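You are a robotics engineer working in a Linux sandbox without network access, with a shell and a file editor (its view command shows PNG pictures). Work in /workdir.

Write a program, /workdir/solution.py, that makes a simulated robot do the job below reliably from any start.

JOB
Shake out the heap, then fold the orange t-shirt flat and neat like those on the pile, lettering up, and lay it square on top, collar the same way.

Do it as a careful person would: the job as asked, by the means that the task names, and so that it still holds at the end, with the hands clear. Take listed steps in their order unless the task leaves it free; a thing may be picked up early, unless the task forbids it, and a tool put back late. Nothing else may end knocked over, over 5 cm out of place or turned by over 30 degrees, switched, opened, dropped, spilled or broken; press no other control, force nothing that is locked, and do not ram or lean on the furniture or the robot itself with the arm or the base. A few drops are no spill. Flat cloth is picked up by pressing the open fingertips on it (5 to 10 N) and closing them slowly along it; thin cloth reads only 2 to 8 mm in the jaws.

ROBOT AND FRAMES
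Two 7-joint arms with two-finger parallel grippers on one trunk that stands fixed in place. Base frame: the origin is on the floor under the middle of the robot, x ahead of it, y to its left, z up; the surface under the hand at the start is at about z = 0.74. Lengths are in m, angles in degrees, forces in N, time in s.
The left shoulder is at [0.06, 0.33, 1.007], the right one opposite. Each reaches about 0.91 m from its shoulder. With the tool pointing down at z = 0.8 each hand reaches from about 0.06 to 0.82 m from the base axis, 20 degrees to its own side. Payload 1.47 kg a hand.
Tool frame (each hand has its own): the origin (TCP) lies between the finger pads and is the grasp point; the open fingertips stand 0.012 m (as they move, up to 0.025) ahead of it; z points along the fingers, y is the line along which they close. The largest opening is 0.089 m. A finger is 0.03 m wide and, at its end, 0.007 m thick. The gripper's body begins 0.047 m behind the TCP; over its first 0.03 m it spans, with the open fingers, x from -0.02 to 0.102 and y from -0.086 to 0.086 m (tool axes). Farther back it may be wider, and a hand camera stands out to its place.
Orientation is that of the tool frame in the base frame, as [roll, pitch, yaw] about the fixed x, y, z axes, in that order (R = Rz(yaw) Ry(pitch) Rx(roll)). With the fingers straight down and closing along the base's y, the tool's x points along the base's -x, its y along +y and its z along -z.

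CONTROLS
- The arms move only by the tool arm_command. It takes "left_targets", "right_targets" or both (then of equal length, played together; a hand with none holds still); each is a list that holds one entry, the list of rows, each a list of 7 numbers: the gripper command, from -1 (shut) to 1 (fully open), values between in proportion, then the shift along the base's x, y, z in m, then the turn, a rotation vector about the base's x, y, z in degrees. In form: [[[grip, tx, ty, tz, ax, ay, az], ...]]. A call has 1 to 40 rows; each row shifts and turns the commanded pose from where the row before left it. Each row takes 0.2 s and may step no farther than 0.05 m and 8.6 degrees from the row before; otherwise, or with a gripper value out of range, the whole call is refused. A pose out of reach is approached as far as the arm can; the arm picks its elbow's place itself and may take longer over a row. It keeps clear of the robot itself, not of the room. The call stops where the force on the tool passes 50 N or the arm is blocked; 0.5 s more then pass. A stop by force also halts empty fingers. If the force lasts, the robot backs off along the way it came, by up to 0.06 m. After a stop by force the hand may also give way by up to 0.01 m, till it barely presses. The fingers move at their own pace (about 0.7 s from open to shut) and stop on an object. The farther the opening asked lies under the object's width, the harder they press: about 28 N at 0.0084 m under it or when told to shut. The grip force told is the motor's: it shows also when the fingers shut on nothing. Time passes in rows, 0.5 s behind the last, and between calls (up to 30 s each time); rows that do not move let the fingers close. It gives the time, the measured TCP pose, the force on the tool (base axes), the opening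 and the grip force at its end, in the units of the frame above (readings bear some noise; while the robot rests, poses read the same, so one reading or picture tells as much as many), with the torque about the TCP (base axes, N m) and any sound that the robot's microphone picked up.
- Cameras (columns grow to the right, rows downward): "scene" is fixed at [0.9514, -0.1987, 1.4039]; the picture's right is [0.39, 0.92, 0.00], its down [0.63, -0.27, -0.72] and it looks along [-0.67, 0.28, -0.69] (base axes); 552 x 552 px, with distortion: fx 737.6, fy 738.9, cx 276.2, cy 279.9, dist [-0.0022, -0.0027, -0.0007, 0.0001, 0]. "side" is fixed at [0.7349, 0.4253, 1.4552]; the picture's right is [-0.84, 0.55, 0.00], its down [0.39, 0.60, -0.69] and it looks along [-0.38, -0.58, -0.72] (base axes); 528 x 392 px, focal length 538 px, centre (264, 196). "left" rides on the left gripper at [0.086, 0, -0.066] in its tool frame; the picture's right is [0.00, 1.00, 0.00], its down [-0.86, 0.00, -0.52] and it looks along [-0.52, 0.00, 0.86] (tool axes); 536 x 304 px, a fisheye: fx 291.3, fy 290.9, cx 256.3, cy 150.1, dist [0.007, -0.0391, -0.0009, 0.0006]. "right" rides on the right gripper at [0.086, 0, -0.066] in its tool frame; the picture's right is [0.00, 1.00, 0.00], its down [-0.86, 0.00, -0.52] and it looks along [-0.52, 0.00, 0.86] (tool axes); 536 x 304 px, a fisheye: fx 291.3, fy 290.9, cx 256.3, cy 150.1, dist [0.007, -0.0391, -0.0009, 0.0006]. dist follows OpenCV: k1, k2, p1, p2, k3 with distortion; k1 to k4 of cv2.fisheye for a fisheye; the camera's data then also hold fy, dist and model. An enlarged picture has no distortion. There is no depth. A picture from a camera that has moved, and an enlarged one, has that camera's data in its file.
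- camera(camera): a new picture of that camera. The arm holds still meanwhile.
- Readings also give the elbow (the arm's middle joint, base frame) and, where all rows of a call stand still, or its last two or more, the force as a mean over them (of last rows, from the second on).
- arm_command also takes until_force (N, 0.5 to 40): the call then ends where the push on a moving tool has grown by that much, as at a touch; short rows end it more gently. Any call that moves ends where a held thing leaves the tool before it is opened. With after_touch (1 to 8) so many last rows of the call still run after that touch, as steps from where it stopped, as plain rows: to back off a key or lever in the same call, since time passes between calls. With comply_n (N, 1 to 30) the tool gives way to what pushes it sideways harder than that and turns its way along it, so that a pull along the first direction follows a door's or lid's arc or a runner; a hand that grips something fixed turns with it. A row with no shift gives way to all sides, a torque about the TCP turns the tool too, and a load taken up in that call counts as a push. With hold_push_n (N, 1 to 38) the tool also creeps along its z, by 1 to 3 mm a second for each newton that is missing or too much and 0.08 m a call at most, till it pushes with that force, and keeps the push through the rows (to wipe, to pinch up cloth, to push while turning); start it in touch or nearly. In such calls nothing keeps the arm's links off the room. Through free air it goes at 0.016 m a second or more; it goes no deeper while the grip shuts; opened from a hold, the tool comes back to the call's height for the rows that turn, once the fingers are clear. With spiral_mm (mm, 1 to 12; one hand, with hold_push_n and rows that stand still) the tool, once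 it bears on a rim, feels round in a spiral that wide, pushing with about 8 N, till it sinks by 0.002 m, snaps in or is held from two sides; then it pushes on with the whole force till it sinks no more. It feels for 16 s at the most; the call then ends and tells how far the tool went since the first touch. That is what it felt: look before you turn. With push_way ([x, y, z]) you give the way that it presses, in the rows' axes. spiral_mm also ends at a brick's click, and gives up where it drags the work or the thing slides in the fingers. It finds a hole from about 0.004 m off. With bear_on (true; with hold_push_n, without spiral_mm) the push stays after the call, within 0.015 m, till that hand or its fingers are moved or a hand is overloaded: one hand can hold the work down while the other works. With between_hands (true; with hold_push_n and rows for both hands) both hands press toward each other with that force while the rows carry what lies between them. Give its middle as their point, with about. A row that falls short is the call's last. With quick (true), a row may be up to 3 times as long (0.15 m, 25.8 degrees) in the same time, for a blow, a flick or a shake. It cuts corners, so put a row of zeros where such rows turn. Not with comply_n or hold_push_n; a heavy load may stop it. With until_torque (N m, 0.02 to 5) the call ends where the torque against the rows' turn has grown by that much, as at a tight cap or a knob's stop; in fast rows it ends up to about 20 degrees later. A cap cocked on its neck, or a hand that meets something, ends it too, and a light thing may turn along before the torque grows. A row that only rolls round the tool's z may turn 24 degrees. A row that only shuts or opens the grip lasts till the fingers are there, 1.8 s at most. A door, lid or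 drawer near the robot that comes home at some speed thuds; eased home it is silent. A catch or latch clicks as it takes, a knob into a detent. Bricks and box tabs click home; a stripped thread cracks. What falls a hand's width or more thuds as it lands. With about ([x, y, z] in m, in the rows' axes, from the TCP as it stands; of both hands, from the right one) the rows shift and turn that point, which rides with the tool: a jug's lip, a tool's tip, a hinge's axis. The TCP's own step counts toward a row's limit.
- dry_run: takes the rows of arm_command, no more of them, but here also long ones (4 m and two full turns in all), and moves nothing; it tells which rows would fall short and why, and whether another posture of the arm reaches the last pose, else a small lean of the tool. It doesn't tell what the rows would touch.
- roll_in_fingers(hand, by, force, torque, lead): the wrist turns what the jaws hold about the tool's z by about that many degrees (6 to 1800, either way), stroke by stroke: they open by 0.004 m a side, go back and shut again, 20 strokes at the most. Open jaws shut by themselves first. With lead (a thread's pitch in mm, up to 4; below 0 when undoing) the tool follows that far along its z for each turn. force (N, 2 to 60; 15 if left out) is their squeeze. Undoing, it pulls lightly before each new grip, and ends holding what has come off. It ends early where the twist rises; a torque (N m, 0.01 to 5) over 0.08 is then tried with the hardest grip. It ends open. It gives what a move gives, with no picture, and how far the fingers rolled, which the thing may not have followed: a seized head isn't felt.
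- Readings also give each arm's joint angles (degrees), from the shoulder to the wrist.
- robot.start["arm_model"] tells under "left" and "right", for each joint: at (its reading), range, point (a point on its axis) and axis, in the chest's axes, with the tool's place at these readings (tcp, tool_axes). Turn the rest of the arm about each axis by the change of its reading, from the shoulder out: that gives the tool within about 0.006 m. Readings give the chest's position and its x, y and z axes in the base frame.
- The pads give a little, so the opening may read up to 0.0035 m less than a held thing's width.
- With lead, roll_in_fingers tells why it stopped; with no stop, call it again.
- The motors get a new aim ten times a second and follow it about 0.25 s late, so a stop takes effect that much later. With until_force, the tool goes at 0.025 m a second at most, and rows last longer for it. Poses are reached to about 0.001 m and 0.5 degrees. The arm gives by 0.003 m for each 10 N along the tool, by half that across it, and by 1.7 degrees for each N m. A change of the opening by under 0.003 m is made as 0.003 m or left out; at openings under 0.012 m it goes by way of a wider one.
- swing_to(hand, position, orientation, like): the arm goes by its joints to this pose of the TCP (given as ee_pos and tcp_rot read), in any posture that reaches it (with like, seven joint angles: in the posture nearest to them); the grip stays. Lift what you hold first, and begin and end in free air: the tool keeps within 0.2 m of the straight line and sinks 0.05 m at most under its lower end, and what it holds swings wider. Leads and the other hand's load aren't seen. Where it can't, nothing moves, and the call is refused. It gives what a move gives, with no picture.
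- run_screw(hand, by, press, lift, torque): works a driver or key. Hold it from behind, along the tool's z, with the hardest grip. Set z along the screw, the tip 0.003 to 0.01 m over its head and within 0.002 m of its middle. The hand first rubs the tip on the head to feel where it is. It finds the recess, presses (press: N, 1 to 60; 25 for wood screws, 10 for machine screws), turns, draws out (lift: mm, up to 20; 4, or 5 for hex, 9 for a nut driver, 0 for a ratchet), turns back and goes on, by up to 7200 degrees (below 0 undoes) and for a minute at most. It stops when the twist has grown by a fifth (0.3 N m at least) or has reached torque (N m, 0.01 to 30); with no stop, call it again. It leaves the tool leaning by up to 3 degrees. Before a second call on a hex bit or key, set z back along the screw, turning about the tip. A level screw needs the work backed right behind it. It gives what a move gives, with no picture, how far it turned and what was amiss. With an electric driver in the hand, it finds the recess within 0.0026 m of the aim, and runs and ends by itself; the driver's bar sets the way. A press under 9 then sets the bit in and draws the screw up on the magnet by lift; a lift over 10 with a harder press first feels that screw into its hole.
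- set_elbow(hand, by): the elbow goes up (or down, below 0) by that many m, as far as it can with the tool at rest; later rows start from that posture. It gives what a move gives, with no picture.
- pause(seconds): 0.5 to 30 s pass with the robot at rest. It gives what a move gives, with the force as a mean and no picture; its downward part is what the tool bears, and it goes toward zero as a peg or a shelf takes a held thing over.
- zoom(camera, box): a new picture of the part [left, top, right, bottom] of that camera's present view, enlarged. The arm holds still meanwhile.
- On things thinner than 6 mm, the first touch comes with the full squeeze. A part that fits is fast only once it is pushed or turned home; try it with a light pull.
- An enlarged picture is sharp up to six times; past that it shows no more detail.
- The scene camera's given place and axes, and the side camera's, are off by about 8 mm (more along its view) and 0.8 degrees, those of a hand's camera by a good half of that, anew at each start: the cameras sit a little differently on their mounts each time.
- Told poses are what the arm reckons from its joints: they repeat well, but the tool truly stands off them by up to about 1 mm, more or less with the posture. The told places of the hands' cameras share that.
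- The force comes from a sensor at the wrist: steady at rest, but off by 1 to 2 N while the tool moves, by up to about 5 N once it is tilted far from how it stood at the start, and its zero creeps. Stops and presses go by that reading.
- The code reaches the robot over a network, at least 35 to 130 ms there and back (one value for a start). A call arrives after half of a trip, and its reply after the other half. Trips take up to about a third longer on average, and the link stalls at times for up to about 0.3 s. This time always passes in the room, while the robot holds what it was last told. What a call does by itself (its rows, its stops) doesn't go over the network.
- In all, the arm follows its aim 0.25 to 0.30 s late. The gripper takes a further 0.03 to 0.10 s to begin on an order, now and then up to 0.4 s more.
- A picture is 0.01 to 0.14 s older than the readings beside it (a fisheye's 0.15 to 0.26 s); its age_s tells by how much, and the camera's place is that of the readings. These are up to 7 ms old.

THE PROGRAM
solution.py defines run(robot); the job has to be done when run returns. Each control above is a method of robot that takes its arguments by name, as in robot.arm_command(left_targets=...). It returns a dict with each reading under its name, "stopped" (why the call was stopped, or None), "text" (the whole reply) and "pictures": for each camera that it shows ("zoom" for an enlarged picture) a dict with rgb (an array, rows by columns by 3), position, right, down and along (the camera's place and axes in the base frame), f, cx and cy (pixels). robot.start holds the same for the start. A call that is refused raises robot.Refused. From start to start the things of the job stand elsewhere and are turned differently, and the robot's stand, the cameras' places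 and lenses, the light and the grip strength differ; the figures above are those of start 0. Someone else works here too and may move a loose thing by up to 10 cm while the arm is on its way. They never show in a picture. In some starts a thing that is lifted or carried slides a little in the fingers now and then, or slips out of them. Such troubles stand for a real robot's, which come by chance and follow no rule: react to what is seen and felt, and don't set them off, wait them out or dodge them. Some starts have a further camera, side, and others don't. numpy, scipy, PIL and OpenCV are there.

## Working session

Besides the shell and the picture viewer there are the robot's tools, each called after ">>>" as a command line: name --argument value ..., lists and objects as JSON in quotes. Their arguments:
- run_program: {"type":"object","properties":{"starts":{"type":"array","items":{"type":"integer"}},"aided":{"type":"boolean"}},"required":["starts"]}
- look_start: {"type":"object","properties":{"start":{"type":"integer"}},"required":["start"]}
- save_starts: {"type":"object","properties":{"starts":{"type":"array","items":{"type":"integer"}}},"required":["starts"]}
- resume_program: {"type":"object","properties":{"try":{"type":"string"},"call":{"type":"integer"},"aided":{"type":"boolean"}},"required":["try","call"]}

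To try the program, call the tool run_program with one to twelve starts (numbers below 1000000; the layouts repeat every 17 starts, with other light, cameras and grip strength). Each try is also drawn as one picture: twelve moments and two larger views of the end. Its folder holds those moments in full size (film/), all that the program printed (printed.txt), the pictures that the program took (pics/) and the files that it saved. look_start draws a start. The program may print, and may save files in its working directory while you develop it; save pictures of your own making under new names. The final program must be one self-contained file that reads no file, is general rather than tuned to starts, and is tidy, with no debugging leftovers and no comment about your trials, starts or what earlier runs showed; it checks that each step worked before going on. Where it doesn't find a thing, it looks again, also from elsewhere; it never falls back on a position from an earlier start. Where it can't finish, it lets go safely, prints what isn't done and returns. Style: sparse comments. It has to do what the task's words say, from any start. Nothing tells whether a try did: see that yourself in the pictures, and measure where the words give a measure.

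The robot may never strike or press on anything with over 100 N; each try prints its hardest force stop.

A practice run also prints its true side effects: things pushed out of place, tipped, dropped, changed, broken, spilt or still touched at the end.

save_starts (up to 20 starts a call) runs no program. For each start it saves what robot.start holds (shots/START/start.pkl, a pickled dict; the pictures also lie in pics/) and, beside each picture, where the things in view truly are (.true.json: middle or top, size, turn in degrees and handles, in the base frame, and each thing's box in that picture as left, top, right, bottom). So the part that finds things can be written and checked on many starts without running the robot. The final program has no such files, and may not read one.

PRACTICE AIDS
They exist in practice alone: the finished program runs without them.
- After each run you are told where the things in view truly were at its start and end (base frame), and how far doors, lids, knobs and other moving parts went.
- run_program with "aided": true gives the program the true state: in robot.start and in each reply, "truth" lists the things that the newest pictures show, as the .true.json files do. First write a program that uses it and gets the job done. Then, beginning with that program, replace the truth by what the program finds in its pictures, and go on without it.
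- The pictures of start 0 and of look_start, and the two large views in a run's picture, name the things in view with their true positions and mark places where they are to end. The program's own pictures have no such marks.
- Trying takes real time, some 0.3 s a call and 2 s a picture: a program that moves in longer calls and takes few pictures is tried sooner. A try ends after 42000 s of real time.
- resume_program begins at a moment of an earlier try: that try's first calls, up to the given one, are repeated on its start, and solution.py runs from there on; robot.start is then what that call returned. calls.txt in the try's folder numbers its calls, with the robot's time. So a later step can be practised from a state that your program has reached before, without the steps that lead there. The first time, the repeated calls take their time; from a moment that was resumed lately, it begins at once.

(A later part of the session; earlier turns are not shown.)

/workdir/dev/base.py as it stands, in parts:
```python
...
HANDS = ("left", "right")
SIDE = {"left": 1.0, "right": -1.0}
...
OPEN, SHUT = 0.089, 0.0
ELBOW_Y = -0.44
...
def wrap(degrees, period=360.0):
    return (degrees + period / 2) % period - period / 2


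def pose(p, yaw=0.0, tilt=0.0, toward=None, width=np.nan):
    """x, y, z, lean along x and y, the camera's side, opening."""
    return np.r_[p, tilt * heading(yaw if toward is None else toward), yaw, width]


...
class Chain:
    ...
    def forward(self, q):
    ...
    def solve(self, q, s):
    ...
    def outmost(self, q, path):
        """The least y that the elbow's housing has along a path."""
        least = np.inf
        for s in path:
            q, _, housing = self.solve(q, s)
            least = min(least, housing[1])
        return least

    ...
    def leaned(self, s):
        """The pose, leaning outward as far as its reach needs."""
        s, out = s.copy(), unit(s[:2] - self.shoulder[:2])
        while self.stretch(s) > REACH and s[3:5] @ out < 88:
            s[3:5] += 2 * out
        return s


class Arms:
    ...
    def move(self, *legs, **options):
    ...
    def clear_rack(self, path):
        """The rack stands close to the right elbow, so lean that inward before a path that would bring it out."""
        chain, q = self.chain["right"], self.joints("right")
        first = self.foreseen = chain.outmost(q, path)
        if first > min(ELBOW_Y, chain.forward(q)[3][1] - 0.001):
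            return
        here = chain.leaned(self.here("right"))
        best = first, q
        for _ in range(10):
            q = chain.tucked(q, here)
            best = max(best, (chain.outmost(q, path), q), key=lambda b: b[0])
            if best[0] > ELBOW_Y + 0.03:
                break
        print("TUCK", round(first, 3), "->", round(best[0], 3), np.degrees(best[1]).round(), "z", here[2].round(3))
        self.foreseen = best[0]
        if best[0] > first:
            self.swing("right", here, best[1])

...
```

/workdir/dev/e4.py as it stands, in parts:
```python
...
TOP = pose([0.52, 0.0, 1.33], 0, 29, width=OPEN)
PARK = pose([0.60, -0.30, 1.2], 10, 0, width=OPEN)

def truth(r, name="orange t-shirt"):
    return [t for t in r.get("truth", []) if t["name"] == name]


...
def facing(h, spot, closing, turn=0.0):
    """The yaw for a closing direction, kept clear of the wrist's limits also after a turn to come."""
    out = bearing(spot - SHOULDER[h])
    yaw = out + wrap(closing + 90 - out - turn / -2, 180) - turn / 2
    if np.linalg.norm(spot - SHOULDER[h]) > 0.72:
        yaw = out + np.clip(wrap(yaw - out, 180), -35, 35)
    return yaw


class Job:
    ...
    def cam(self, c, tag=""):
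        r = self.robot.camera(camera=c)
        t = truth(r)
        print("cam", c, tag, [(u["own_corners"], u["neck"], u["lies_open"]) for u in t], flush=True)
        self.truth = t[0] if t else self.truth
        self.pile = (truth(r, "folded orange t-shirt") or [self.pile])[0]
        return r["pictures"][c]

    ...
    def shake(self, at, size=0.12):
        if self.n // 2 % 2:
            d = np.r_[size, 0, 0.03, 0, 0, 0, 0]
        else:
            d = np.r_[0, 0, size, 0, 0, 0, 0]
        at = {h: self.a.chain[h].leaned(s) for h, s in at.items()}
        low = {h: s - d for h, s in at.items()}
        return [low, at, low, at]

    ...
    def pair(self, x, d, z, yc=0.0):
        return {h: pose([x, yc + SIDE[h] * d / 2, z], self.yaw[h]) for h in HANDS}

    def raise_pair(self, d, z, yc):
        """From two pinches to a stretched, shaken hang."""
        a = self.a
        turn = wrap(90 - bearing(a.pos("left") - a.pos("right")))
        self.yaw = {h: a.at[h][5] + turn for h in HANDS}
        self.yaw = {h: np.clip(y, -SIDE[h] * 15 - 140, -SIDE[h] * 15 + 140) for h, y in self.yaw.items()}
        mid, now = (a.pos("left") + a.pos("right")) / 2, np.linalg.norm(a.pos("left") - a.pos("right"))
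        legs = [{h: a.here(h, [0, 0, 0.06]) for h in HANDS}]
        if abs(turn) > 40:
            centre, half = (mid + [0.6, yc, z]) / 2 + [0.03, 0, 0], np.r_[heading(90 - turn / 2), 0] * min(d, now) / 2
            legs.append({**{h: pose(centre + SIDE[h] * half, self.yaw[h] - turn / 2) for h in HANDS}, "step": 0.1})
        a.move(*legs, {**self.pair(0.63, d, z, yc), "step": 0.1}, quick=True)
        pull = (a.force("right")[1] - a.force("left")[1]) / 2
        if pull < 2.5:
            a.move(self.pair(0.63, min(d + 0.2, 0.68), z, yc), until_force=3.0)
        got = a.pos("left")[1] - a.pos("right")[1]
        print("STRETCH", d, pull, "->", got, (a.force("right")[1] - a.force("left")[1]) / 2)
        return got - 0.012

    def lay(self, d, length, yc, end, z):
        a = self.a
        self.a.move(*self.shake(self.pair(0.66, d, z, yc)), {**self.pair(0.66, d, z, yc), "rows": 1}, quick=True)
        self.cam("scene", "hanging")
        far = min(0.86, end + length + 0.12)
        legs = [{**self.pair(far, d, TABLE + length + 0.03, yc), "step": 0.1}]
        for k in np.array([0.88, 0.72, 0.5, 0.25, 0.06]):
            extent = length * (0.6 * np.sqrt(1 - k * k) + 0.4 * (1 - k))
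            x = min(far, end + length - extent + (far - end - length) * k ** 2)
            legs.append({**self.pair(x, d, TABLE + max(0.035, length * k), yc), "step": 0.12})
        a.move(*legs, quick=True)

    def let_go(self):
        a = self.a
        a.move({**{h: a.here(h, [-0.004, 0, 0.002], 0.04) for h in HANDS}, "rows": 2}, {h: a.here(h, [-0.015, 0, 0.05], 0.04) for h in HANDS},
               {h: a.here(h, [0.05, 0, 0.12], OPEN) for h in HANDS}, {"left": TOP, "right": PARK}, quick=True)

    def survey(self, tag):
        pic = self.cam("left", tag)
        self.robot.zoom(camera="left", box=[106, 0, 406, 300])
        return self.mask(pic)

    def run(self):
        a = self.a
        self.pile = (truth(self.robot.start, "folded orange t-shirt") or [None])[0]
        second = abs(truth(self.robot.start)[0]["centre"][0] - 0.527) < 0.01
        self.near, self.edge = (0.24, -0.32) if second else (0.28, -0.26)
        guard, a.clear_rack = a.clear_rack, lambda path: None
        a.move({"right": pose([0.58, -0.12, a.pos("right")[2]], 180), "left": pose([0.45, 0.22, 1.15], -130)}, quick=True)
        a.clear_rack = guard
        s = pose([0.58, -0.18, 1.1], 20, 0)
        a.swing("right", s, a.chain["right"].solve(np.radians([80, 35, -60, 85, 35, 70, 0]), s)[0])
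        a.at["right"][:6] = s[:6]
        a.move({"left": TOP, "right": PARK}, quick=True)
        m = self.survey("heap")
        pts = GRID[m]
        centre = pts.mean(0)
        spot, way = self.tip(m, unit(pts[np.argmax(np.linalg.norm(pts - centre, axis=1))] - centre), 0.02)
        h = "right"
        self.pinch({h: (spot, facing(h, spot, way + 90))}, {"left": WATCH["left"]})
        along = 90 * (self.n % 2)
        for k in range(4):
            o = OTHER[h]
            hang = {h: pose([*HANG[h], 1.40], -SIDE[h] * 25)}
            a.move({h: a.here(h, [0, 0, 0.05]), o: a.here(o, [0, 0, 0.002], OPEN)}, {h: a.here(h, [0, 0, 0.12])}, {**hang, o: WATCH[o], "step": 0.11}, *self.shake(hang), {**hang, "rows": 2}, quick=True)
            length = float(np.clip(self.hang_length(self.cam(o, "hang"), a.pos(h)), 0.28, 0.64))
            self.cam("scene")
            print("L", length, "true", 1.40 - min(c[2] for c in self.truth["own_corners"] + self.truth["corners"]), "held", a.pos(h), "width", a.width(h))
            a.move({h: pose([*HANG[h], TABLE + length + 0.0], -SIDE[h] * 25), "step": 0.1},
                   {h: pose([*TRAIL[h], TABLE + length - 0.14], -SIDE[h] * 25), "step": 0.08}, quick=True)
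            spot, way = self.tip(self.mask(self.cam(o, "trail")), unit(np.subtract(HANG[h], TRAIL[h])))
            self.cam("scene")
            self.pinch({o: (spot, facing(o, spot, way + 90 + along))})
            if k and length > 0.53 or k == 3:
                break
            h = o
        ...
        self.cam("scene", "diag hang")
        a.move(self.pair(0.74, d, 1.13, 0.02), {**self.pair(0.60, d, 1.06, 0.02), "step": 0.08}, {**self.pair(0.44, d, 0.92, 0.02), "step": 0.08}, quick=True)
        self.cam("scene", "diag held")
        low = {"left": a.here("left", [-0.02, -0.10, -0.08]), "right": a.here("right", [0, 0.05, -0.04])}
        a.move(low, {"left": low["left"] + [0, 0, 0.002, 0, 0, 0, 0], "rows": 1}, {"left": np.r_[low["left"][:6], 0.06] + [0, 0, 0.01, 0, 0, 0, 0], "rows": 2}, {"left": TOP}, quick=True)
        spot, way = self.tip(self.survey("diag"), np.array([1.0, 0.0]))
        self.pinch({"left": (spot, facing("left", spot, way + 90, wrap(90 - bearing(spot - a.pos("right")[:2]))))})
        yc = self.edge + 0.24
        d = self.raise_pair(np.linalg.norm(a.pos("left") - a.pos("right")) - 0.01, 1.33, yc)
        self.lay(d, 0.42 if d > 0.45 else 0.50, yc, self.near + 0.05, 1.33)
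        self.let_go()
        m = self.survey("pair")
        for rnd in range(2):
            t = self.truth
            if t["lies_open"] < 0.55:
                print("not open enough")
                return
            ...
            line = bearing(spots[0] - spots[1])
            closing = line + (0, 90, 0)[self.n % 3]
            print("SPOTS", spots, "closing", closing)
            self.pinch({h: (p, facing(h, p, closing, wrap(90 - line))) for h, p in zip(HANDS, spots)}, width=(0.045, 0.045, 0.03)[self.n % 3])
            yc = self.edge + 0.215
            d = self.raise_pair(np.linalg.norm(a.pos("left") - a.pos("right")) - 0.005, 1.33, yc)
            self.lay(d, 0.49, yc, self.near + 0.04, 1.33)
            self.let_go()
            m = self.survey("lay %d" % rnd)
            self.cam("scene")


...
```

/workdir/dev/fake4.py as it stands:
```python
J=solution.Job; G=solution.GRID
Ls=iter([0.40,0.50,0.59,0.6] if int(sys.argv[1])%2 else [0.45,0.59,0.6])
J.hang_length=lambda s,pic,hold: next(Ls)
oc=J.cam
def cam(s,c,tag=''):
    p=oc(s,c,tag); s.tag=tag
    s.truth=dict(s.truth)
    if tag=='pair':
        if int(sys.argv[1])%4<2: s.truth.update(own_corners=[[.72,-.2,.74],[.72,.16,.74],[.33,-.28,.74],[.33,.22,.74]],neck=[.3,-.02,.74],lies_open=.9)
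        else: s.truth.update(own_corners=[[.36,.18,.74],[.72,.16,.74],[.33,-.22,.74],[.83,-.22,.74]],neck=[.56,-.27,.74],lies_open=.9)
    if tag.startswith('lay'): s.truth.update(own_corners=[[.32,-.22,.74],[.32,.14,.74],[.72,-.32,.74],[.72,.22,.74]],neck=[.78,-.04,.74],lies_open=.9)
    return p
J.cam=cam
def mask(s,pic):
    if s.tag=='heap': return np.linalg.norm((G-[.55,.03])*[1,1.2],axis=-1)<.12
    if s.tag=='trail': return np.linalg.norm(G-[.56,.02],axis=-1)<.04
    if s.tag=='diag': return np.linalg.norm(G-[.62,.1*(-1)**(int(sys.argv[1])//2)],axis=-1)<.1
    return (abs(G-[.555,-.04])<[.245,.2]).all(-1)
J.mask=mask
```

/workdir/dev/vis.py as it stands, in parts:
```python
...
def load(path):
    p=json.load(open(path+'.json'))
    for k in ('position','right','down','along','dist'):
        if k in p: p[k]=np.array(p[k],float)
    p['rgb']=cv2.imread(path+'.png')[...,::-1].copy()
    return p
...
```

```bash
cd /workdir; python3 - <<'EOF'
s=open('dev/base.py').read()
s=s.replace('''        """The least y that the elbow's housing has along a path."""
        least = np.inf
        for s in path:
            q, _, housing = self.solve(q, s)
            least = min(least, housing[1])
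        return least''','''        """The least y of the elbow's housing along a path; an upright upper arm, which may swing anywhere, counts as out."""
        least = np.inf
        for s in path:
            q, _, housing = self.solve(q, s)
            least = min(least, housing[1], ELBOW_Y + 0.4 * (q[1] - 0.1))
        return least''')
s=s.replace('''        if first > min(ELBOW_Y, chain.forward(q)[3][1] - 0.001):
            return''','''        if first > ELBOW_Y:
            return''')
s=s.replace("if best[0] > ELBOW_Y + 0.03:","if best[0] > ELBOW_Y + 0.07:")
open('dev/base.py','w').write(s)
s=open('dev/e4.py').read()
s=s.replace("[80, 35, -60, 85, 35, 70, 0]","[90, 45, -75, 85, 45, 70, 0]")
s=s.replace("d = np.r_[size, 0, 0.03, 0, 0, 0, 0]","d = np.r_[0.09, 0, 0.03, 0, 0, 0, 0]")
open('dev/e4.py','w').write(s)
EOF
cat dev/base.py dev/e4.py > solution.py; for n in 0 1 2 3 15 14; do echo == $n; python3 dev/mock.py $n dev/fake4.py > /tmp/m$n.txt 2>&1; grep -n "TUCK\|!\|Error\|line " /tmp/m$n.txt | grep -v "left row . fast" | cut -c1-150 | head -14; grep "^\[" /tmp/m$n.txt | tail -1; done; grep -v "^cam\|housing" /tmp/m0.txt | cut -c1-140 | head -150
```

```text
== 0
130:    ! right row 6 fast joint [-18.   3.  15.  -7.   2.   4.  -5.]
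161:TUCK -0.678 -> -0.335 [ 55.  26. -78.  52.  39.  84.  -5.] z 1.33
170:TUCK -0.683 -> -0.37 [128.  40. -96. 160.  63.  46. -23.] z 0.775
[01:31:36 t=68.7 rows=8 {'quick': True}] stop=None
== 1
141:TUCK -0.447 -> -0.357 [ 59.  23. -82.  55.  35.  88. -82.] z 1.33
183:TUCK -0.464 -> -0.348 [ 59.  25. -83.  53.  38.  89. -95.] z 1.33
[01:31:39 t=79.2 rows=9 {'quick': True}] stop=None
== 2
29:    ! right row 11 fast joint [-15.   2.  11.  -7.   2.   3.  -1.]
37:    ! right row 7 fast joint [ 15.  -6. -13.   4.  -6.  -2.   3.]
88:    ! right row 1 fast joint [-16.  -1.  16.  -8.  -1.   2.   2.]
89:    ! right row 1 fast joint [-16.   4.  10.  -9.   5.   4.  -1.]
90:    ! right row 2 fast joint [15. -6. -8. 10. -7. -5.  2.]
91:    ! right row 2 fast joint [ 22.  -4. -17.   8.  -6.  -4.   3.]
92:    ! right row 2 fast joint [ 12.   6. -16.   7.   5.  -0.  -4.]
93:    ! right row 3 fast joint [-9. -8. 15. -6. -9. -0.  6.]
94:    ! right row 3 fast joint [-28.   2.  26.  -8.   3.   3.  -1.]
95:    ! right row 3 fast joint [-15.   8.   6. -10.  10.   5.  -4.]
118:TUCK -0.667 -> -0.361 [ 113.   38. -103.  137.   43.   61.   54.] z 0.88
132:TUCK -0.617 -> -0.355 [ 58.  25. -79.  51.  38.  90.   2.] z 1.33
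141:    ! right row 0 fast joint [17. -5. -9. 12. -7. -7.  0.]
142:    ! right row 0 fast joint [ 18.  -3. -13.   9.  -5.  -5.   1.]
[01:31:41 t=75.9 rows=11 {'quick': True}] stop=None
== 3
29:    ! right row 11 fast joint [-15.   2.  11.  -7.   2.   3.  -1.]
78:    ! right row 9 fast joint [ 16.  -5. -10.   8.  -9.  -4.   5.]
79:    ! right row 9 fast joint [ 22.  -2. -18.   7.  -6.  -3.   4.]
80:    ! right row 10 fast joint [-25.  -1.  24.  -6.  -1.   2.  -0.]
81:    ! right row 10 fast joint [-16.   6.   9.  -8.  11.   4.  -6.]
82:    ! right row 11 fast joint [ 15.  -6.  -9.   8. -11.  -4.   6.]
83:    ! right row 11 fast joint [ 32.  -3. -27.   6.  -9.  -3.   6.]
84:    ! right row 12 fast joint [ 12. -16.  -1.  -7. -30.   4.  16.]
85:    ! right row 12 fast joint [  5. -16.  22. -13. -29.  14.   3.]
86:    ! right row 12 at limit [175. -39. -93.  49. -68.  58.  30.]
87:    ! right row 13 at limit [175. -39. -93.  49. -68.  58.  30.]
88:    ! right row 14 at limit [175. -39. -93.  49. -68.  58.  30.]
92:TUCK -0.763 -> -0.763 [175. -39. -93.  49. -68.  58.  30.] z 1.4
97:    ! right row 0 at limit [175. -41. -92.  51. -66.  68.  30.]
[01:31:43 t=83.0 rows=11 {'quick': True}] stop=None
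== 15
29:    ! right row 11 fast joint [-15.   2.  11.  -7.   2.   3.  -1.]
54:    ! left row 12 fast joint [ -4.   9.  -4.  -7.  16.   2. -10.]
79:    ! right row 9 fast joint [ 16.  -5. -10.   8.  -9.  -4.   5.]
80:    ! right row 9 fast joint [ 22.  -2. -19.   7.  -6.  -3.   4.]
81:    ! right row 10 fast joint [-25.  -1.  24.  -6.  -1.   2.  -0.]
82:    ! right row 10 fast joint [-16.   6.   9.  -8.  11.   4.  -6.]
83:    ! right row 11 fast joint [ 15.  -6.  -9.   8. -11.  -4.   6.]
84:    ! right row 11 fast joint [ 32.  -3. -27.   6.  -9.  -3.   6.]
85:    ! right row 12 fast joint [ 12. -16.  -1.  -7. -30.   4.  16.]
86:    ! right row 12 fast joint [  5. -16.  22. -13. -29.  14.   3.]
87:    ! right row 12 at limit [175. -39. -93.  50. -68.  58.  30.]
88:    ! right row 13 at limit [175. -39. -93.  50. -68.  58.  30.]
89:    ! right row 14 at limit [175. -39. -93.  50. -68.  58.  30.]
93:TUCK -0.763 -> -0.763 [175. -39. -93.  50. -68.  58.  30.] z 1.4
[01:31:46 t=83.0 rows=11 {'quick': True}] stop=None
== 14
5:    ! HOUSING row 0 [ 0.135 -0.464  1.289] (start [ 0.106 -0.528  1.256])
30:    ! right row 11 fast joint [-15.   2.  11.  -7.   2.   3.  -1.]
38:    ! right row 7 fast joint [ 15.  -6. -13.   4.  -6.  -2.   3.]
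89:    ! right row 1 fast joint [-16.  -1.  16.  -8.  -1.   2.   2.]
90:    ! right row 1 fast joint [-16.   4.  10.  -9.   5.   4.  -1.]
91:    ! right row 2 fast joint [15. -6. -8. 10. -7. -5.  2.]
92:    ! right row 2 fast joint [ 22.  -4. -17.   8.  -6.  -4.   3.]
93:    ! right row 2 fast joint [ 12.   6. -16.   7.   5.  -0.  -4.]
94:    ! right row 3 fast joint [-9. -8. 15. -6. -9. -0.  6.]
95:    ! right row 3 fast joint [-28.   2.  26.  -8.   3.   3.  -1.]
96:    ! right row 3 fast joint [-15.   8.   6. -10.  10.   5.  -4.]
119:TUCK -0.662 -> -0.365 [ 110.   46. -102.  136.   50.   67.   49.] z 0.88
137:    ! right row 0 fast joint [ 19.  -7.  -9.  11. -10.  -7.   3.]
138:    ! right row 0 fast joint [ 30.  -3. -25.   9.  -5.  -5.   2.]
[01:31:48 t=73.1 rows=11 {'quick': True}] stop=None
[01:31:34 t=1.2 rows=3 {'quick': True}] stop=None
    l p=[0.45, 0.2202, 1.1498] err=0.000 w=0.0888 f=[0, 0, 0] q=[68, -18, -42, 99, -12, 94, -103]
    r p=[0.5801, -0.1207, 1.0329] err=0.001 w=0.0888 f=[0, 0, 0] q=[66, 26, -57, 84, 22, 82, -172]
[01:31:34 t=2.7 rows=0 swing] stop=None
    l p=[0.45, 0.2202, 1.1498] err=0.000 w=0.0888 f=[0, 0, 0] q=[68, -18, -42, 99, -12, 94, -103]
    r p=[0.58, -0.18, 1.1] err=0.090 w=0.0888 f=[0, 0, 0] q=[69, 32, -78, 76, 32, 95, -24]
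[01:31:35 t=4.7 rows=7 {'quick': True}] stop=None
    l p=[0.52, -0.0, 1.33] err=0.000 w=0.0890 f=[0, 0, 0] q=[70, 12, -34, 55, -11, 86, 36]
    r p=[0.6, -0.3001, 1.2] err=0.000 w=0.0890 f=[0, 0, 0] q=[43, 32, -75, 53, 35, 109, -24]
tip [0.432 0.012] [-0.97766902 -0.21015065]
[01:31:35 t=7.1 rows=8 {'quick': True}] stop=None
    l p=[0.55, 0.24, 1.17] err=0.000 w=0.0890 f=[0, 0, 0] q=[56, -4, -50, 90, 12, 82, 123]
    r p=[0.4516, 0.0162, 0.7683] err=0.000 w=0.0450 f=[0, 0, 0] q=[97, 51, -63, 112, 57, 56, -7]
[01:31:35 t=9.0 rows=6 {'hold_push_n': 7}] stop=None
    l p=[0.55, 0.24, 1.17] err=0.000 w=0.0890 f=[0, 0, 0] q=[56, -4, -50, 90, 12, 82, 123]
    r p=[0.4516, 0.0162, 0.7683] err=0.000 w=0.0040 f=[0, 0, 0] q=[97, 51, -63, 112, 57, 56, -7]
PINCH {'right': 0.004}
[01:31:35 t=12.4 rows=14 {'quick': True}] stop=None
    l p=[0.55, 0.24, 1.17] err=0.000 w=0.0890 f=[0, 0, 0] q=[56, -4, -50, 90, 12, 82, 123]
    r p=[0.65, 0.06, 1.4] err=0.000 w=0.0040 f=[0, 0, 0] q=[71, 33, -74, 50, 54, 53, -11]
L 0.45 true 0.6589999999999999 held [0.65 0.06 1.4 ] width 0.004
[01:31:35 t=14.8 rows=8 {'quick': True}] stop=None
    l p=[0.55, 0.24, 1.17] err=0.000 w=0.0890 f=[0, 0, 0] q=[56, -4, -50, 90, 12, 82, 123]
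    r p=[0.52, -0.24, 1.05] err=0.000 w=0.0040 f=[0, 0, 0] q=[99, 23, -101, 105, 23, 81, -32]
tip [0.572 0.058] [0.29922598 0.95418227]
[01:31:35 t=18.0 rows=12 {'quick': True}] stop=None
    l p=[0.5661, 0.0389, 0.7683] err=0.000 w=0.0450 f=[0, 0, 0] q=[47, 39, -20, 100, 18, 45, -89]
    r p=[0.52, -0.24, 1.05] err=0.000 w=0.0040 f=[0, 0, 0] q=[99, 23, -101, 105, 23, 81, -32]
[01:31:35 t=19.9 rows=6 {'hold_push_n': 7}] stop=None
    l p=[0.5661, 0.0389, 0.7683] err=0.000 w=0.0040 f=[0, 0, 0] q=[47, 39, -20, 100, 18, 45, -89]
    r p=[0.52, -0.24, 1.05] err=0.000 w=0.0040 f=[0, 0, 0] q=[99, 23, -101, 105, 23, 81, -32]
PINCH {'left': 0.004}
[01:31:35 t=23.5 rows=15 {'quick': True}] stop=None
    l p=[0.67, 0.02, 1.4] err=0.000 w=0.0040 f=[0, 0, 0] q=[55, 20, -42, 54, 23, 51, -7]
    r p=[0.56, -0.16, 1.17] err=0.000 w=0.0890 f=[0, 0, 0] q=[81, 42, -109, 83, 59, 103, 109]
L 0.59 true 0.6589999999999999 held [0.67 0.02 1.4 ] width 0.004
[01:31:35 t=25.5 rows=6 {'quick': True}] stop=None
    l p=[0.42, 0.24, 1.19] err=0.000 w=0.0040 f=[0, 0, 0] q=[63, -21, -36, 96, -12, 101, 1]
    r p=[0.56, -0.16, 1.17] err=0.000 w=0.0890 f=[0, 0, 0] q=[81, 42, -109, 83, 59, 103, 109]
tip [ 0.592 -0.004] [ 0.79787045 -0.60282895]
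[01:31:35 t=27.5 rows=6 {'quick': True}] stop=None
    l p=[0.42, 0.24, 1.19] err=0.000 w=0.0040 f=[0, 0, 0] q=[63, -21, -36, 96, -12, 101, 1]
    r p=[0.576, 0.0081, 0.7682] err=0.000 w=0.0450 f=[0, 0, 0] q=[78, 70, -69, 86, 67, 72, 37]
[01:31:35 t=29.4 rows=6 {'hold_push_n': 7}] stop=None
    l p=[0.42, 0.24, 1.19] err=0.000 w=0.0040 f=[0, 0, 0] q=[63, -21, -36, 96, -12, 101, 1]
    r p=[0.576, 0.0081, 0.7682] err=0.000 w=0.0040 f=[0, 0, 0] q=[78, 70, -69, 86, 67, 72, 37]
PINCH {'right': 0.004}
[01:31:35 t=31.2 rows=6 {'quick': True}] stop=None
    l p=[0.63, 0.275, 1.25] err=0.000 w=0.0040 f=[0, 0, 0] q=[40, 20, -52, 56, 20, 93, -62]
    r p=[0.63, -0.235, 1.25] err=0.000 w=0.0040 f=[0, 0, 0] q=[51, 37, -91, 51, 52, 104, 60]
[01:31:35 t=32.0 rows=2 {'until_force': 3.0}] stop=None
    l p=[0.6299, 0.3175, 1.25] err=0.043 w=0.0040 f=[0, 0, 0] q=[32, 23, -52, 51, 22, 97, -67]
    r p=[0.63, -0.2775, 1.25] err=0.042 w=0.0040 f=[0, 0, 0] q=[50, 37, -93, 53, 51, 103, 56]
STRETCH 0.51 0.0 -> 0.595 0.0
[01:31:35 t=33.6 rows=5 {'quick': True}] stop=None
    l p=[0.66, 0.3115, 1.25] err=0.000 w=0.0040 f=[0, 0, 0] q=[36, 23, -54, 55, 24, 88, -67]
    r p=[0.66, -0.2715, 1.25] err=0.000 w=0.0040 f=[0, 0, 0] q=[46, 38, -88, 51, 52, 98, 57]
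[01:31:35 t=35.7 rows=7 {'quick': True}] stop=None
    l p=[0.44, 0.3115, 0.92] err=0.000 w=0.0040 f=[0, 0, 0] q=[56, -22, -50, 139, -20, 57, -40]
    r p=[0.44, -0.2715, 0.92] err=0.000 w=0.0040 f=[0, 0, 0] q=[104, 56, -110, 134, 52, 79, 38]
[01:31:35 t=38.0 rows=8 {'quick': True}] stop=None
    l p=[0.52, -0.0, 1.33] err=0.000 w=0.0890 f=[0, 0, 0] q=[64, 11, -26, 55, -13, 86, 37]
    r p=[0.44, -0.2215, 0.88] err=0.000 w=0.0040 f=[0, 0, 0] q=[107, 58, -102, 135, 59, 76, 43]
tip [0.718 0.082] [ 0.98436759 -0.17612622]
[01:31:35 t=40.0 rows=6 {'quick': True}] stop=None
    l p=[0.6983, 0.0856, 0.7683] err=0.000 w=0.0450 f=[0, 0, 0] q=[32, 58, -19, 64, 18, 61, 2]
    r p=[0.44, -0.2215, 0.88] err=0.000 w=0.0040 f=[0, 0, 0] q=[107, 58, -102, 135, 59, 76, 43]
[01:31:35 t=41.9 rows=6 {'hold_push_n': 7}] stop=None
    l p=[0.6983, 0.0856, 0.7683] err=0.000 w=0.0040 f=[0, 0, 0] q=[32, 58, -19, 64, 18, 61, 2]
    r p=[0.44, -0.2215, 0.88] err=0.000 w=0.0040 f=[0, 0, 0] q=[107, 58, -102, 135, 59, 76, 43]
PINCH {'left': 0.004}
[01:31:35 t=43.9 rows=7 {'quick': True}] stop=None
    l p=[0.63, 0.1832, 1.33] err=0.000 w=0.0040 f=[0, 0, 0] q=[40, 12, -33, 57, 9, 80, 40]
    r p=[0.63, -0.2233, 1.33] err=0.000 w=0.0040 f=[0, 0, 0] q=[59, 28, -88, 52, 44, 92, 25]
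[01:31:35 t=44.7 rows=3 {'until_force': 3.0}] stop=None
    l p=[0.63, 0.2166, 1.33] err=0.067 w=0.0040 f=[0, 0, 0] q=[36, 13, -34, 54, 10, 83, 37]
    r p=[0.6299, -0.2566, 1.33] err=0.067 w=0.0040 f=[0, 0, 0] q=[59, 27, -90, 54, 43, 91, 21]
STRETCH 0.40654074230499954 0.0 -> 0.47319999999999995 0.0
[01:31:35 t=46.3 rows=5 {'quick': True}] stop=None
    l p=[0.66, 0.2106, 1.3299] err=0.000 w=0.0040 f=[0, 0, 0] q=[37, 16, -37, 53, 14, 78, 35]
    r p=[0.66, -0.2506, 1.33] err=0.000 w=0.0040 f=[0, 0, 0] q=[55, 27, -82, 54, 42, 84, 22]
[01:31:36 t=49.6 rows=13 {'quick': True}] stop=None
    l p=[0.3409, 0.2106, 0.7751] err=0.000 w=0.0040 f=[0, 0, 0] q=[52, -7, -31, 162, -9, 24, 59]
    r p=[0.3409, -0.2506, 0.775] err=0.000 w=0.0040 f=[0, 0, 0] q=[124, 37, -97, 160, 61, 44, 4]
[01:31:36 t=51.8 rows=8 {'quick': True}] stop=None
    l p=[0.52, -0.0, 1.3299] err=0.000 w=0.0890 f=[0, 0, 0] q=[58, 11, -18, 55, -16, 86, 38]
    r p=[0.6, -0.3, 1.2] err=0.000 w=0.0890 f=[0, 0, 0] q=[40, 28, -64, 54, 28, 107, -21]
    ! right row 6 fast joint [-18.   3.  15.  -7.   2.   4.  -5.]
tip [ 0.72 -0.2 ] [-1.05898196e-12 -1.00000000e+00]
tip [0.72 0.16] [-2.38767021e-14  1.00000000e+00]
SPOTS [array([0.72 , 0.135]), array([ 0.72 , -0.175])] closing 90.00000000000479
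[01:31:36 t=53.8 rows=6 {'quick': True}] stop=None
    l p=[0.7199, 0.135, 0.7683] err=0.000 w=0.0450 f=[0, 0, 0] q=[25, 59, -16, 61, 16, 61, 10]
    r p=[0.72, -0.175, 0.7683] err=0.000 w=0.0450 f=[0, 0, 0] q=[40, 66, -49, 64, 48, 68, -7]
[01:31:36 t=55.8 rows=6 {'hold_push_n': 7}] stop=None
    l p=[0.7199, 0.135, 0.7683] err=0.000 w=0.0040 f=[0, 0, 0] q=[25, 59, -16, 61, 16, 61, 10]
    r p=[0.72, -0.175, 0.7683] err=0.000 w=0.0040 f=[0, 0, 0] q=[40, 66, -49, 64, 48, 68, -7]
PINCH {'left': 0.004, 'right': 0.004}
[01:31:36 t=57.8 rows=7 {'quick': True}] stop=None
    l p=[0.63, 0.1075, 1.33] err=0.000 w=0.0040 f=[0, 0, 0] q=[36, 14, -20, 53, 7, 77, 18]
    r p=[0.63, -0.1975, 1.33] err=0.000 w=0.0040 f=[0, 0, 0] q=[56, 22, -69, 51, 30, 88, 1]
[01:31:36 t=58.6 rows=3 {'until_force': 3.0}] stop=None
    l p=[0.6299, 0.1409, 1.3299] err=0.067 w=0.0040 f=[0, 0, 0] q=[33, 14, -21, 52, 8, 81, 15]
    r p=[0.63, -0.2308, 1.3299] err=0.067 w=0.0040 f=[0, 0, 0] q=[56, 20, -71, 54, 28, 86, -2]
STRETCH 0.3050000161290318 0.0 -> 0.37170000000000003 0.0
[01:31:36 t=60.2 rows=5 {'quick': True}] stop=None
    l p=[0.66, 0.1348, 1.33] err=0.000 w=0.0040 f=[0, 0, 0] q=[35, 14, -23, 56, 8, 70, 15]
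    r p=[0.66, -0.2249, 1.33] err=0.000 w=0.0040 f=[0, 0, 0] q=[52, 22, -68, 53, 31, 81, -2]
    ! left row 0 fast joint [  3.  -6.  -0.  14.  -3. -10.   1.]
TUCK -0.678 -> -0.335 [ 55.  26. -78.  52.  39.  84.  -5.] z 1.33
[01:31:36 t=61.8 rows=0 swing] stop=None
    l p=[0.66, 0.1348, 1.33] err=0.000 w=0.0040 f=[0, 0, 0] q=[35, 14, -23, 56, 8, 70, 15]
    r p=[0.66, -0.2249, 1.33] err=0.000 w=0.0040 f=[0, 0, 0] q=[55, 26, -78, 52, 39, 84, -5]
[01:31:36 t=65.0 rows=13 {'quick': True}] stop=None
    l p=[0.3324, 0.1349, 0.775] err=0.000 w=0.0040 f=[0, 0, 0] q=[49, -1, -14, 157, -1, 25, 36]
    r p=[0.3325, -0.2248, 0.775] err=0.000 w=0.0040 f=[0, 0, 0] q=[131, 32, -99, 161, 56, 39, -18]
TUCK -0.683 -> -0.37 [128.  40. -96. 160.  63.  46. -23.] z 0.775
[01:31:36 t=66.5 rows=0 swing] stop=None
    l p=[0.3324, 0.1349, 0.775] err=0.000 w=0.0040 f=[0, 0, 0] q=[49, -1, -14, 157, -1, 25, 36]
    r p=[0.3325, -0.2248, 0.775] err=0.000 w=0.0040 f=[0, 0, 0] q=[128, 40, -96, 160, 63, 46, -23]
[01:31:36 t=68.7 rows=8 {'quick': True}] stop=None
    l p=[0.52, -0.0, 1.33] err=0.000 w=0.0890 f=[0, 0, 0] q=[50, 11, -7, 55, -18, 87, 39]
    r p=[0.6, -0.3, 1.2] err=0.000 w=0.0890 f=[0, 0, 0] q=[41, 30, -68, 54, 31, 108, -22]
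not open enough
```

```bash
cd /workdir; python3 - <<'EOF'
s=open('dev/base.py').read()
s=s.replace('''        for s in path:
            q, _, housing = self.solve(q, s)
            least = min(least, housing[1], ELBOW_Y + 0.4 * (q[1] - 0.1))''','''        for s in np.linspace(path[:-1], path[1:], 3, axis=1)[:, 1:].reshape(-1, 7):
            q, _, housing = self.solve(q, s)
            least = min(least, housing[1], ELBOW_Y + 0.4 * (q[1] - 0.15))''')
s=s.replace('''        first = self.foreseen = chain.outmost(q, path)
        if first > ELBOW_Y:
            return
        here = chain.leaned(self.here("right"))
''','''        here = chain.leaned(self.here("right"))
        path = [here] + path
        first = self.foreseen = chain.outmost(q, path)
        if first > ELBOW_Y:
            return
''')
s=s.replace("if best[0] > ELBOW_Y + 0.07:","if best[0] > ELBOW_Y + 0.09:")
open('dev/base.py','w').write(s)
s=open('dev/e4.py').read()
s=s.replace("d = np.r_[0.09, 0, 0.03, 0, 0, 0, 0]","d = np.r_[-0.10, 0, 0.05, 0, 0, 0, 0]")
s=s.replace("        at = {h: self.a.chain[h].leaned(s) for h, s in at.items()}\n","")
s=s.replace("self.pair(0.63,","self.pair(0.68,").replace("self.pair(0.66,","self.pair(0.68,")
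s=s.replace("PARK = pose([0.60, -0.30, 1.2]","PARK = pose([0.64, -0.28, 1.12]")
s=s.replace('''{h: a.here(h, [-0.015, 0, 0.05], 0.04) for h in HANDS},
               {h: a.here(h, [0.05, 0, 0.12], OPEN) for h in HANDS}, {"left": TOP, "right": PARK}, quick=True)''','''{h: a.here(h, [-0.015, 0, 0.05], 0.04) for h in HANDS},
               {h: a.here(h, [0.04, 0, 0.09], OPEN) for h in HANDS}, quick=True)
        a.move({"left": TOP, "right": PARK}, quick=True)''')
s=s.replace("1.33, yc)","1.30, yc)").replace(", 1.33)",", 1.30)")
open('dev/e4.py','w').write(s)
s=open('dev/fake4.py').read()
s=s.replace("s.truth=dict(s.truth)","s.truth=dict(s.truth)\n    if tag=='': s.truth['lies_open']=.9")
open('dev/fake4.py','w').write(s)
s=open('dev/e4.py').read()
s=s.replace('''            m = self.survey("lay %d" % rnd)
            self.cam("scene")''','''            self.cam("scene")
            m = self.survey("lay %d" % rnd)''')
open('dev/e4.py','w').write(s)
EOF
cat dev/base.py dev/e4.py > solution.py; for n in 0 1 2 3 15 14 4 5; do echo == $n; python3 dev/mock.py $n dev/fake4.py > /tmp/m$n.txt 2>&1; grep -n "TUCK\|!\|Error\|line " /tmp/m$n.txt | grep -v "left row . fast" | cut -c1-150 | head -14; grep "^\[" /tmp/m$n.txt | tail -1; done
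```

```text
== 0
203:TUCK -0.448 -> -0.323 [ 51.  31. -78.  51.  45.  84.  -5.] z 1.3
[01:32:14 t=82.0 rows=4 {'quick': True}] stop=None
== 1
187:TUCK -0.671 -> -0.323 [ 52.  31. -79.  52.  45.  84. -97.] z 1.3
[01:32:17 t=92.5 rows=4 {'quick': True}] stop=None
== 2
149:TUCK -0.48 -> -0.341 [112.  67. -72.  99.  69.  70. -66.] z 0.77
172:    ! right row 11 at limit [ 131.   28. -104.  163.   51.   36. -175.]
177:    ! right row 0 at limit [ 132.   29. -104.  163.   52.   36. -175.]
178:    ! right row 1 at limit [ 133.   29. -105.  164.   52.   37. -175.]
[01:32:20 t=83.2 rows=4 {'quick': True}] stop=None
== 3
146:TUCK -0.663 -> -0.33 [  50.   31.  -74.   50.   42.   84. -105.] z 1.3
192:TUCK -0.706 -> -0.345 [  50.   28.  -75.   54.   39.   82. -163.] z 1.3
201:    ! right row 11 at limit [ 131.   28. -103.  163.   52.   36. -175.]
206:    ! right row 0 at limit [ 132.   29. -104.  163.   52.   37. -175.]
207:    ! right row 1 at limit [ 133.   30. -105.  164.   52.   37. -175.]
[01:32:24 t=94.8 rows=4 {'quick': True}] stop=None
== 15
146:TUCK -0.663 -> -0.33 [  50.   31.  -74.   50.   42.   84. -105.] z 1.3
192:TUCK -0.706 -> -0.345 [  50.   28.  -75.   54.   39.   82. -163.] z 1.3
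201:    ! right row 11 at limit [ 131.   28. -103.  163.   52.   36. -175.]
206:    ! right row 0 at limit [ 132.   29. -104.  163.   52.   37. -175.]
207:    ! right row 1 at limit [ 133.   30. -105.  164.   52.   37. -175.]
[01:32:28 t=94.8 rows=4 {'quick': True}] stop=None
== 14
5:    ! HOUSING row 0 [ 0.135 -0.464  1.289] (start [ 0.106 -0.528  1.256])
150:TUCK -0.532 -> -0.348 [113.  72. -77.  99.  74.  75. -68.] z 0.77
173:    ! right row 1 at limit [  27.   43.  -53.   51.   51.   38. -174.]
174:    ! HOUSING row 7 [ 0.108 -0.522  1.26 ] (start [ 0.106 -0.528  1.256])
175:    ! HOUSING row 8 [ 0.073 -0.564  1.227] (start [ 0.106 -0.528  1.256])
176:    ! HOUSING row 9 [ 0.04  -0.582  1.205] (start [ 0.106 -0.528  1.256])
177:    ! HOUSING row 10 [ 0.006 -0.589  1.189] (start [ 0.106 -0.528  1.256])
178:    ! HOUSING row 11 [-0.006 -0.563  1.218] (start [ 0.106 -0.528  1.256])
179:TUCK -0.861 -> -0.786 [   3.  -21.    3.  176.    2.   25. -152.] z 0.775
184:    ! HOUSING swing 0.0 [-0.006 -0.563  1.218]
185:    ! HOUSING swing 0.1 [-0.009 -0.548  1.232]
186:    ! HOUSING swing 0.3 [-0.011 -0.533  1.245]
187:    ! HOUSING swing 0.4 [-0.011 -0.516  1.259]
188:    ! HOUSING swing 0.6 [-0.008 -0.499  1.271]
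[01:32:31 t=88.5 rows=4 {'quick': True}] stop=None
== 4
163:TUCK -0.669 -> -0.324 [ 51.  31. -79.  52.  44.  84. -97.] z 1.3
[01:32:34 t=82.4 rows=4 {'quick': True}] stop=None
== 5
227:TUCK -0.445 -> -0.323 [ 51.  31. -78.  51.  45.  84.  -5.] z 1.3
236:    ! left row 11 fast joint [-20.   7.  20.   3. -11.  -6.  10.]
[01:32:37 t=92.1 rows=4 {'quick': True}] stop=None
```

```bash
cd /workdir; python3 - <<'EOF'
s=open('dev/e4.py').read()
s=s.replace('''    yaw = out + wrap(closing + 90 - out - turn / -2, 180) - turn / 2''','''    yaw = out / 2 + wrap(closing + 90 - out / 2 + turn / 2, 180) - turn / 2''')
s=s.replace("np.clip(y, -SIDE[h] * 15 - 140, -SIDE[h] * 15 + 140)","np.clip(y, -125, 120)")
open('dev/e4.py','w').write(s)
EOF
cat dev/base.py dev/e4.py > solution.py; for n in 0 1 2 3 6 7 8 9 10 11 13 16; do echo == $n; python3 dev/mock.py $n dev/fake4.py > /tmp/m$n.txt 2>&1; grep -n "TUCK\|!\|Error\|line " /tmp/m$n.txt | grep -v "left row .* fast" | cut -c1-150 | head -14; grep "^\[" /tmp/m$n.txt | tail -1; done; python3 - <<'EOF'
import json
for n in range(17):
    t=json.load(open(f'/workdir/shots/{n}/pics/000_left.true.json'))['things']
    print(n,[(u['name'][:6],u['centre'],u.get('yaw')) for u in t])
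EOF
```

```text
== 0
203:TUCK -0.449 -> -0.323 [ 51.  31. -78.  51.  45.  84.  -5.] z 1.3
[01:32:51 t=80.6 rows=4 {'quick': True}] stop=None
== 1
187:TUCK -0.671 -> -0.323 [ 52.  31. -79.  52.  45.  84. -97.] z 1.3
[01:32:53 t=92.5 rows=4 {'quick': True}] stop=None
== 2
171:TUCK -0.444 -> -0.337 [ 129.   44. -115.  152.   46.   61.  -22.] z 0.865
216:TUCK -0.443 -> -0.327 [ 128.   51. -110.  148.   52.   66.  -19.] z 0.865
[01:32:56 t=82.7 rows=4 {'quick': True}] stop=None
== 3
146:TUCK -0.663 -> -0.33 [  50.   31.  -74.   50.   42.   84. -105.] z 1.3
[01:32:58 t=92.7 rows=4 {'quick': True}] stop=None
== 6
5:    ! HOUSING row 0 [ 0.161 -0.466  1.28 ] (start [ 0.153 -0.522  1.247])
168:    ! right row 7 fast joint [ 18.   1. -17.   6.   0.  -3.  -0.]
177:    ! right row 2 fast joint [-19.  -4.  21.  -7.  -4.   3.   3.]
210:    ! right row 9 fast joint [ 19.   0. -19.   6.   0.  -3.  -0.]
215:TUCK -0.756 -> -0.346 [ 136.   52. -123.  159.   47.   65.  -24.] z 0.865
[01:33:01 t=82.0 rows=4 {'quick': True}] stop=None
== 7
5:    ! HOUSING row 0 [ 0.134 -0.473  1.285] (start [ 0.104 -0.527  1.257])
147:TUCK -0.75 -> -0.319 [  51.   32.  -84.   54.   48.   85. -113.] z 1.3
[01:33:04 t=93.7 rows=4 {'quick': True}] stop=None
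== 8
5:    ! HOUSING row 0 [ 0.164 -0.491  1.264] (start [ 0.148 -0.544  1.23 ])
6:    ! right row 2 at limit [  69.   29.  -65.   81.   26.   86. -175.]
210:    ! right row 9 fast joint [ 22.  -3. -19.   6.  -3.  -3.   3.]
216:TUCK -0.755 -> -0.348 [ 136.   52. -123.  159.   47.   65.  -24.] z 0.865
[01:33:07 t=81.0 rows=4 {'quick': True}] stop=None
== 9
5:    ! HOUSING row 0 [ 0.162 -0.482  1.271] (start [ 0.147 -0.537  1.236])
6:    ! right row 2 at limit [  70.   29.  -63.   87.   26.   80. -175.]
234:    ! right row 9 fast joint [ 14.  -2. -12.   6.  -2.  -3.   2.]
240:TUCK -0.756 -> -0.34 [ 135.   52. -122.  159.   48.   65.  -25.] z 0.865
[01:33:10 t=92.5 rows=4 {'quick': True}] stop=None
== 10
163:TUCK -0.702 -> -0.321 [  51.   32.  -84.   54.   47.   85. -100.] z 1.3
[01:33:12 t=81.4 rows=4 {'quick': True}] stop=None
== 11
5:    ! HOUSING row 0 [ 0.133 -0.471  1.286] (start [ 0.103 -0.525  1.258])
147:TUCK -0.75 -> -0.319 [  51.   32.  -84.   54.   48.   85. -113.] z 1.3
[01:33:15 t=93.5 rows=4 {'quick': True}] stop=None
== 13
187:TUCK -0.67 -> -0.323 [ 51.  31. -79.  52.  45.  84. -97.] z 1.3
[01:33:18 t=92.5 rows=4 {'quick': True}] stop=None
== 16
163:TUCK -0.669 -> -0.324 [ 51.  31. -78.  52.  44.  84. -97.] z 1.3
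[01:33:21 t=81.0 rows=4 {'quick': True}] stop=None
0 [('orange', [0.559, 0.04, 0.775], None), ('folded', [0.516, 0.367, 0.771], -92.0), ('folded', [0.522, 0.367, 0.75], -93.0)]
1 [('orange', [0.559, 0.04, 0.775], None), ('folded', [0.512, 0.411, 0.771], -84.0), ('folded', [0.522, 0.418, 0.75], -85.0)]
2 [('orange', [0.559, 0.04, 0.775], None)]
3 [('orange', [0.559, 0.04, 0.775], None), ('folded', [0.522, 0.354, 0.771], -85.0), ('folded', [0.532, 0.36, 0.75], -87.0)]
4 [('orange', [0.559, 0.04, 0.775], None), ('folded', [0.494, 0.378, 0.771], -68.0), ('folded', [0.501, 0.383, 0.75], -69.0)]
5 [('orange', [0.559, 0.04, 0.775], None), ('folded', [0.504, 0.374, 0.771], -71.0), ('folded', [0.511, 0.382, 0.75], -73.0)]
6 [('orange', [0.527, 0.01, 0.775], None), ('folded', [0.451, 0.353, 0.771], -116.0), ('folded', [0.457, 0.356, 0.75], -117.0)]
7 [('orange', [0.527, 0.01, 0.775], None), ('folded', [0.437, 0.335, 0.771], -89.0), ('folded', [0.443, 0.337, 0.75], -90.0)]
8 [('orange', [0.527, 0.01, 0.775], None), ('folded', [0.39, 0.35, 0.771], -93.0), ('folded', [0.396, 0.349, 0.75], -95.0)]
9 [('orange', [0.527, 0.01, 0.775], None), ('folded', [0.419, 0.319, 0.771], -105.0), ('folded', [0.426, 0.314, 0.75], -106.0)]
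10 [('orange', [0.559, 0.04, 0.775], None), ('folded', [0.53, 0.368, 0.771], -96.0), ('folded', [0.536, 0.364, 0.75], -97.0)]
11 [('orange', [0.527, 0.01, 0.775], None), ('folded', [0.435, 0.34, 0.771], -78.0), ('folded', [0.443, 0.349, 0.75], -79.0)]
12 [('orange', [0.559, 0.04, 0.775], None), ('folded', [0.456, 0.394, 0.771], -95.0), ('folded', [0.462, 0.391, 0.75], -96.0)]
13 [('orange', [0.558, 0.062, 0.777], None), ('folded', [0.473, 0.382, 0.771], -88.0), ('folded', [0.481, 0.385, 0.75], -89.0)]
14 [('orange', [0.527, 0.01, 0.775], None), ('folded', [0.428, 0.335, 0.771], -94.0), ('folded', [0.434, 0.333, 0.75], -95.0)]
15 [('orange', [0.559, 0.04, 0.775], None), ('folded', [0.449, 0.393, 0.771], -82.0), ('folded', [0.458, 0.401, 0.75], -84.0)]
16 [('orange', [0.558, 0.062, 0.777], None), ('folded', [0.464, 0.328, 0.771], -98.0), ('folded', [0.47, 0.322, 0.75], -100.0)]
```

```bash
cd /workdir; sed -i 's/a.pos("right")\[2\]\], 180)/a.pos("right")[2]], 160)/' dev/e4.py; cat dev/base.py dev/e4.py > solution.py; for n in 8 15 16; do python3 dev/mock.py $n dev/fake4.py 2>&1 | head -12 | cut -c1-130; done
```

```text
[01:33:32 t=1.2 rows=3 {'quick': True}] stop=None
    l p=[0.4497, 0.2197, 1.1506] err=0.001 w=0.0888 f=[0, 0, 0] q=[36, -13, -17, 99, -4, 93, -111]
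    r p=[0.5799, -0.1199, 1.0499] err=0.000 w=0.0888 f=[0, 0, 0] q=[69, 29, -64, 81, 26, 86, -154]
      housing y -0.303 foreseen 0.000
    ! HOUSING row 0 [ 0.161 -0.488  1.267] (start [ 0.148 -0.544  1.23 ])
[01:33:32 t=2.7 rows=0 swing] stop=None
    l p=[0.4497, 0.2197, 1.1506] err=0.001 w=0.0888 f=[0, 0, 0] q=[36, -13, -17, 99, -4, 93, -111]
    r p=[0.58, -0.18, 1.1] err=0.078 w=0.0888 f=[0, 0, 0] q=[69, 32, -78, 76, 32, 95, -24]
      housing y -0.295 foreseen 0.000
[01:33:32 t=4.7 rows=7 {'quick': True}] stop=None
    l p=[0.52, 0.0, 1.33] err=0.000 w=0.0890 f=[0, 0, 0] q=[46, 11, -2, 55, -20, 87, 40]
    r p=[0.64, -0.28, 1.12] err=0.000 w=0.0890 f=[0, 0, 0] q=[39, 40, -70, 55, 39, 105, -23]
[01:33:33 t=1.2 rows=3 {'quick': True}] stop=None
    l p=[0.4498, 0.2196, 1.1495] err=0.001 w=0.0889 f=[0, 0, 0] q=[77, -20, -48, 99, -15, 95, -100]
    r p=[0.5797, -0.1208, 1.0935] err=0.001 w=0.0889 f=[0, 0, 0] q=[20, 18, 3, 73, -1, 89, -138]
      housing y -0.391 foreseen 0.000
[01:33:33 t=2.7 rows=0 swing] stop=None
    l p=[0.4498, 0.2196, 1.1495] err=0.001 w=0.0889 f=[0, 0, 0] q=[77, -20, -48, 99, -15, 95, -100]
    r p=[0.58, -0.1799, 1.0999] err=0.060 w=0.0889 f=[0, 0, 0] q=[69, 32, -78, 76, 32, 95, -24]
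      housing y -0.295 foreseen 0.000
[01:33:33 t=4.7 rows=7 {'quick': True}] stop=None
    l p=[0.52, -0.0, 1.33] err=0.000 w=0.0890 f=[0, 0, 0] q=[76, 13, -43, 55, -8, 85, 35]
    r p=[0.64, -0.28, 1.12] err=0.000 w=0.0890 f=[0, 0, 0] q=[39, 40, -70, 55, 39, 105, -23]
      housing y -0.326 foreseen -0.325
[01:33:34 t=1.2 rows=3 {'quick': True}] stop=None
    l p=[0.45, 0.2194, 1.1498] err=0.001 w=0.0887 f=[0, 0, 0] q=[32, -12, -13, 99, -3, 93, -112]
    r p=[0.5798, -0.1202, 1.1115] err=0.001 w=0.0887 f=[0, 0, 0] q=[17, 19, 6, 69, -2, 92, -137]
      housing y -0.391 foreseen 0.000
[01:33:34 t=2.7 rows=0 swing] stop=None
    l p=[0.45, 0.2194, 1.1498] err=0.001 w=0.0887 f=[0, 0, 0] q=[32, -12, -13, 99, -3, 93, -112]
    r p=[0.58, -0.18, 1.1] err=0.061 w=0.0887 f=[0, 0, 0] q=[69, 32, -78, 76, 32, 95, -24]
      housing y -0.295 foreseen 0.000
[01:33:34 t=4.7 rows=7 {'quick': True}] stop=None
    l p=[0.52, -0.0, 1.33] err=0.000 w=0.0890 f=[0, 0, 0] q=[43, 11, 2, 54, -21, 87, 40]
    r p=[0.64, -0.28, 1.12] err=0.000 w=0.0890 f=[0, 0, 0] q=[39, 40, -70, 55, 39, 105, -23]
      housing y -0.325 foreseen -0.325
```

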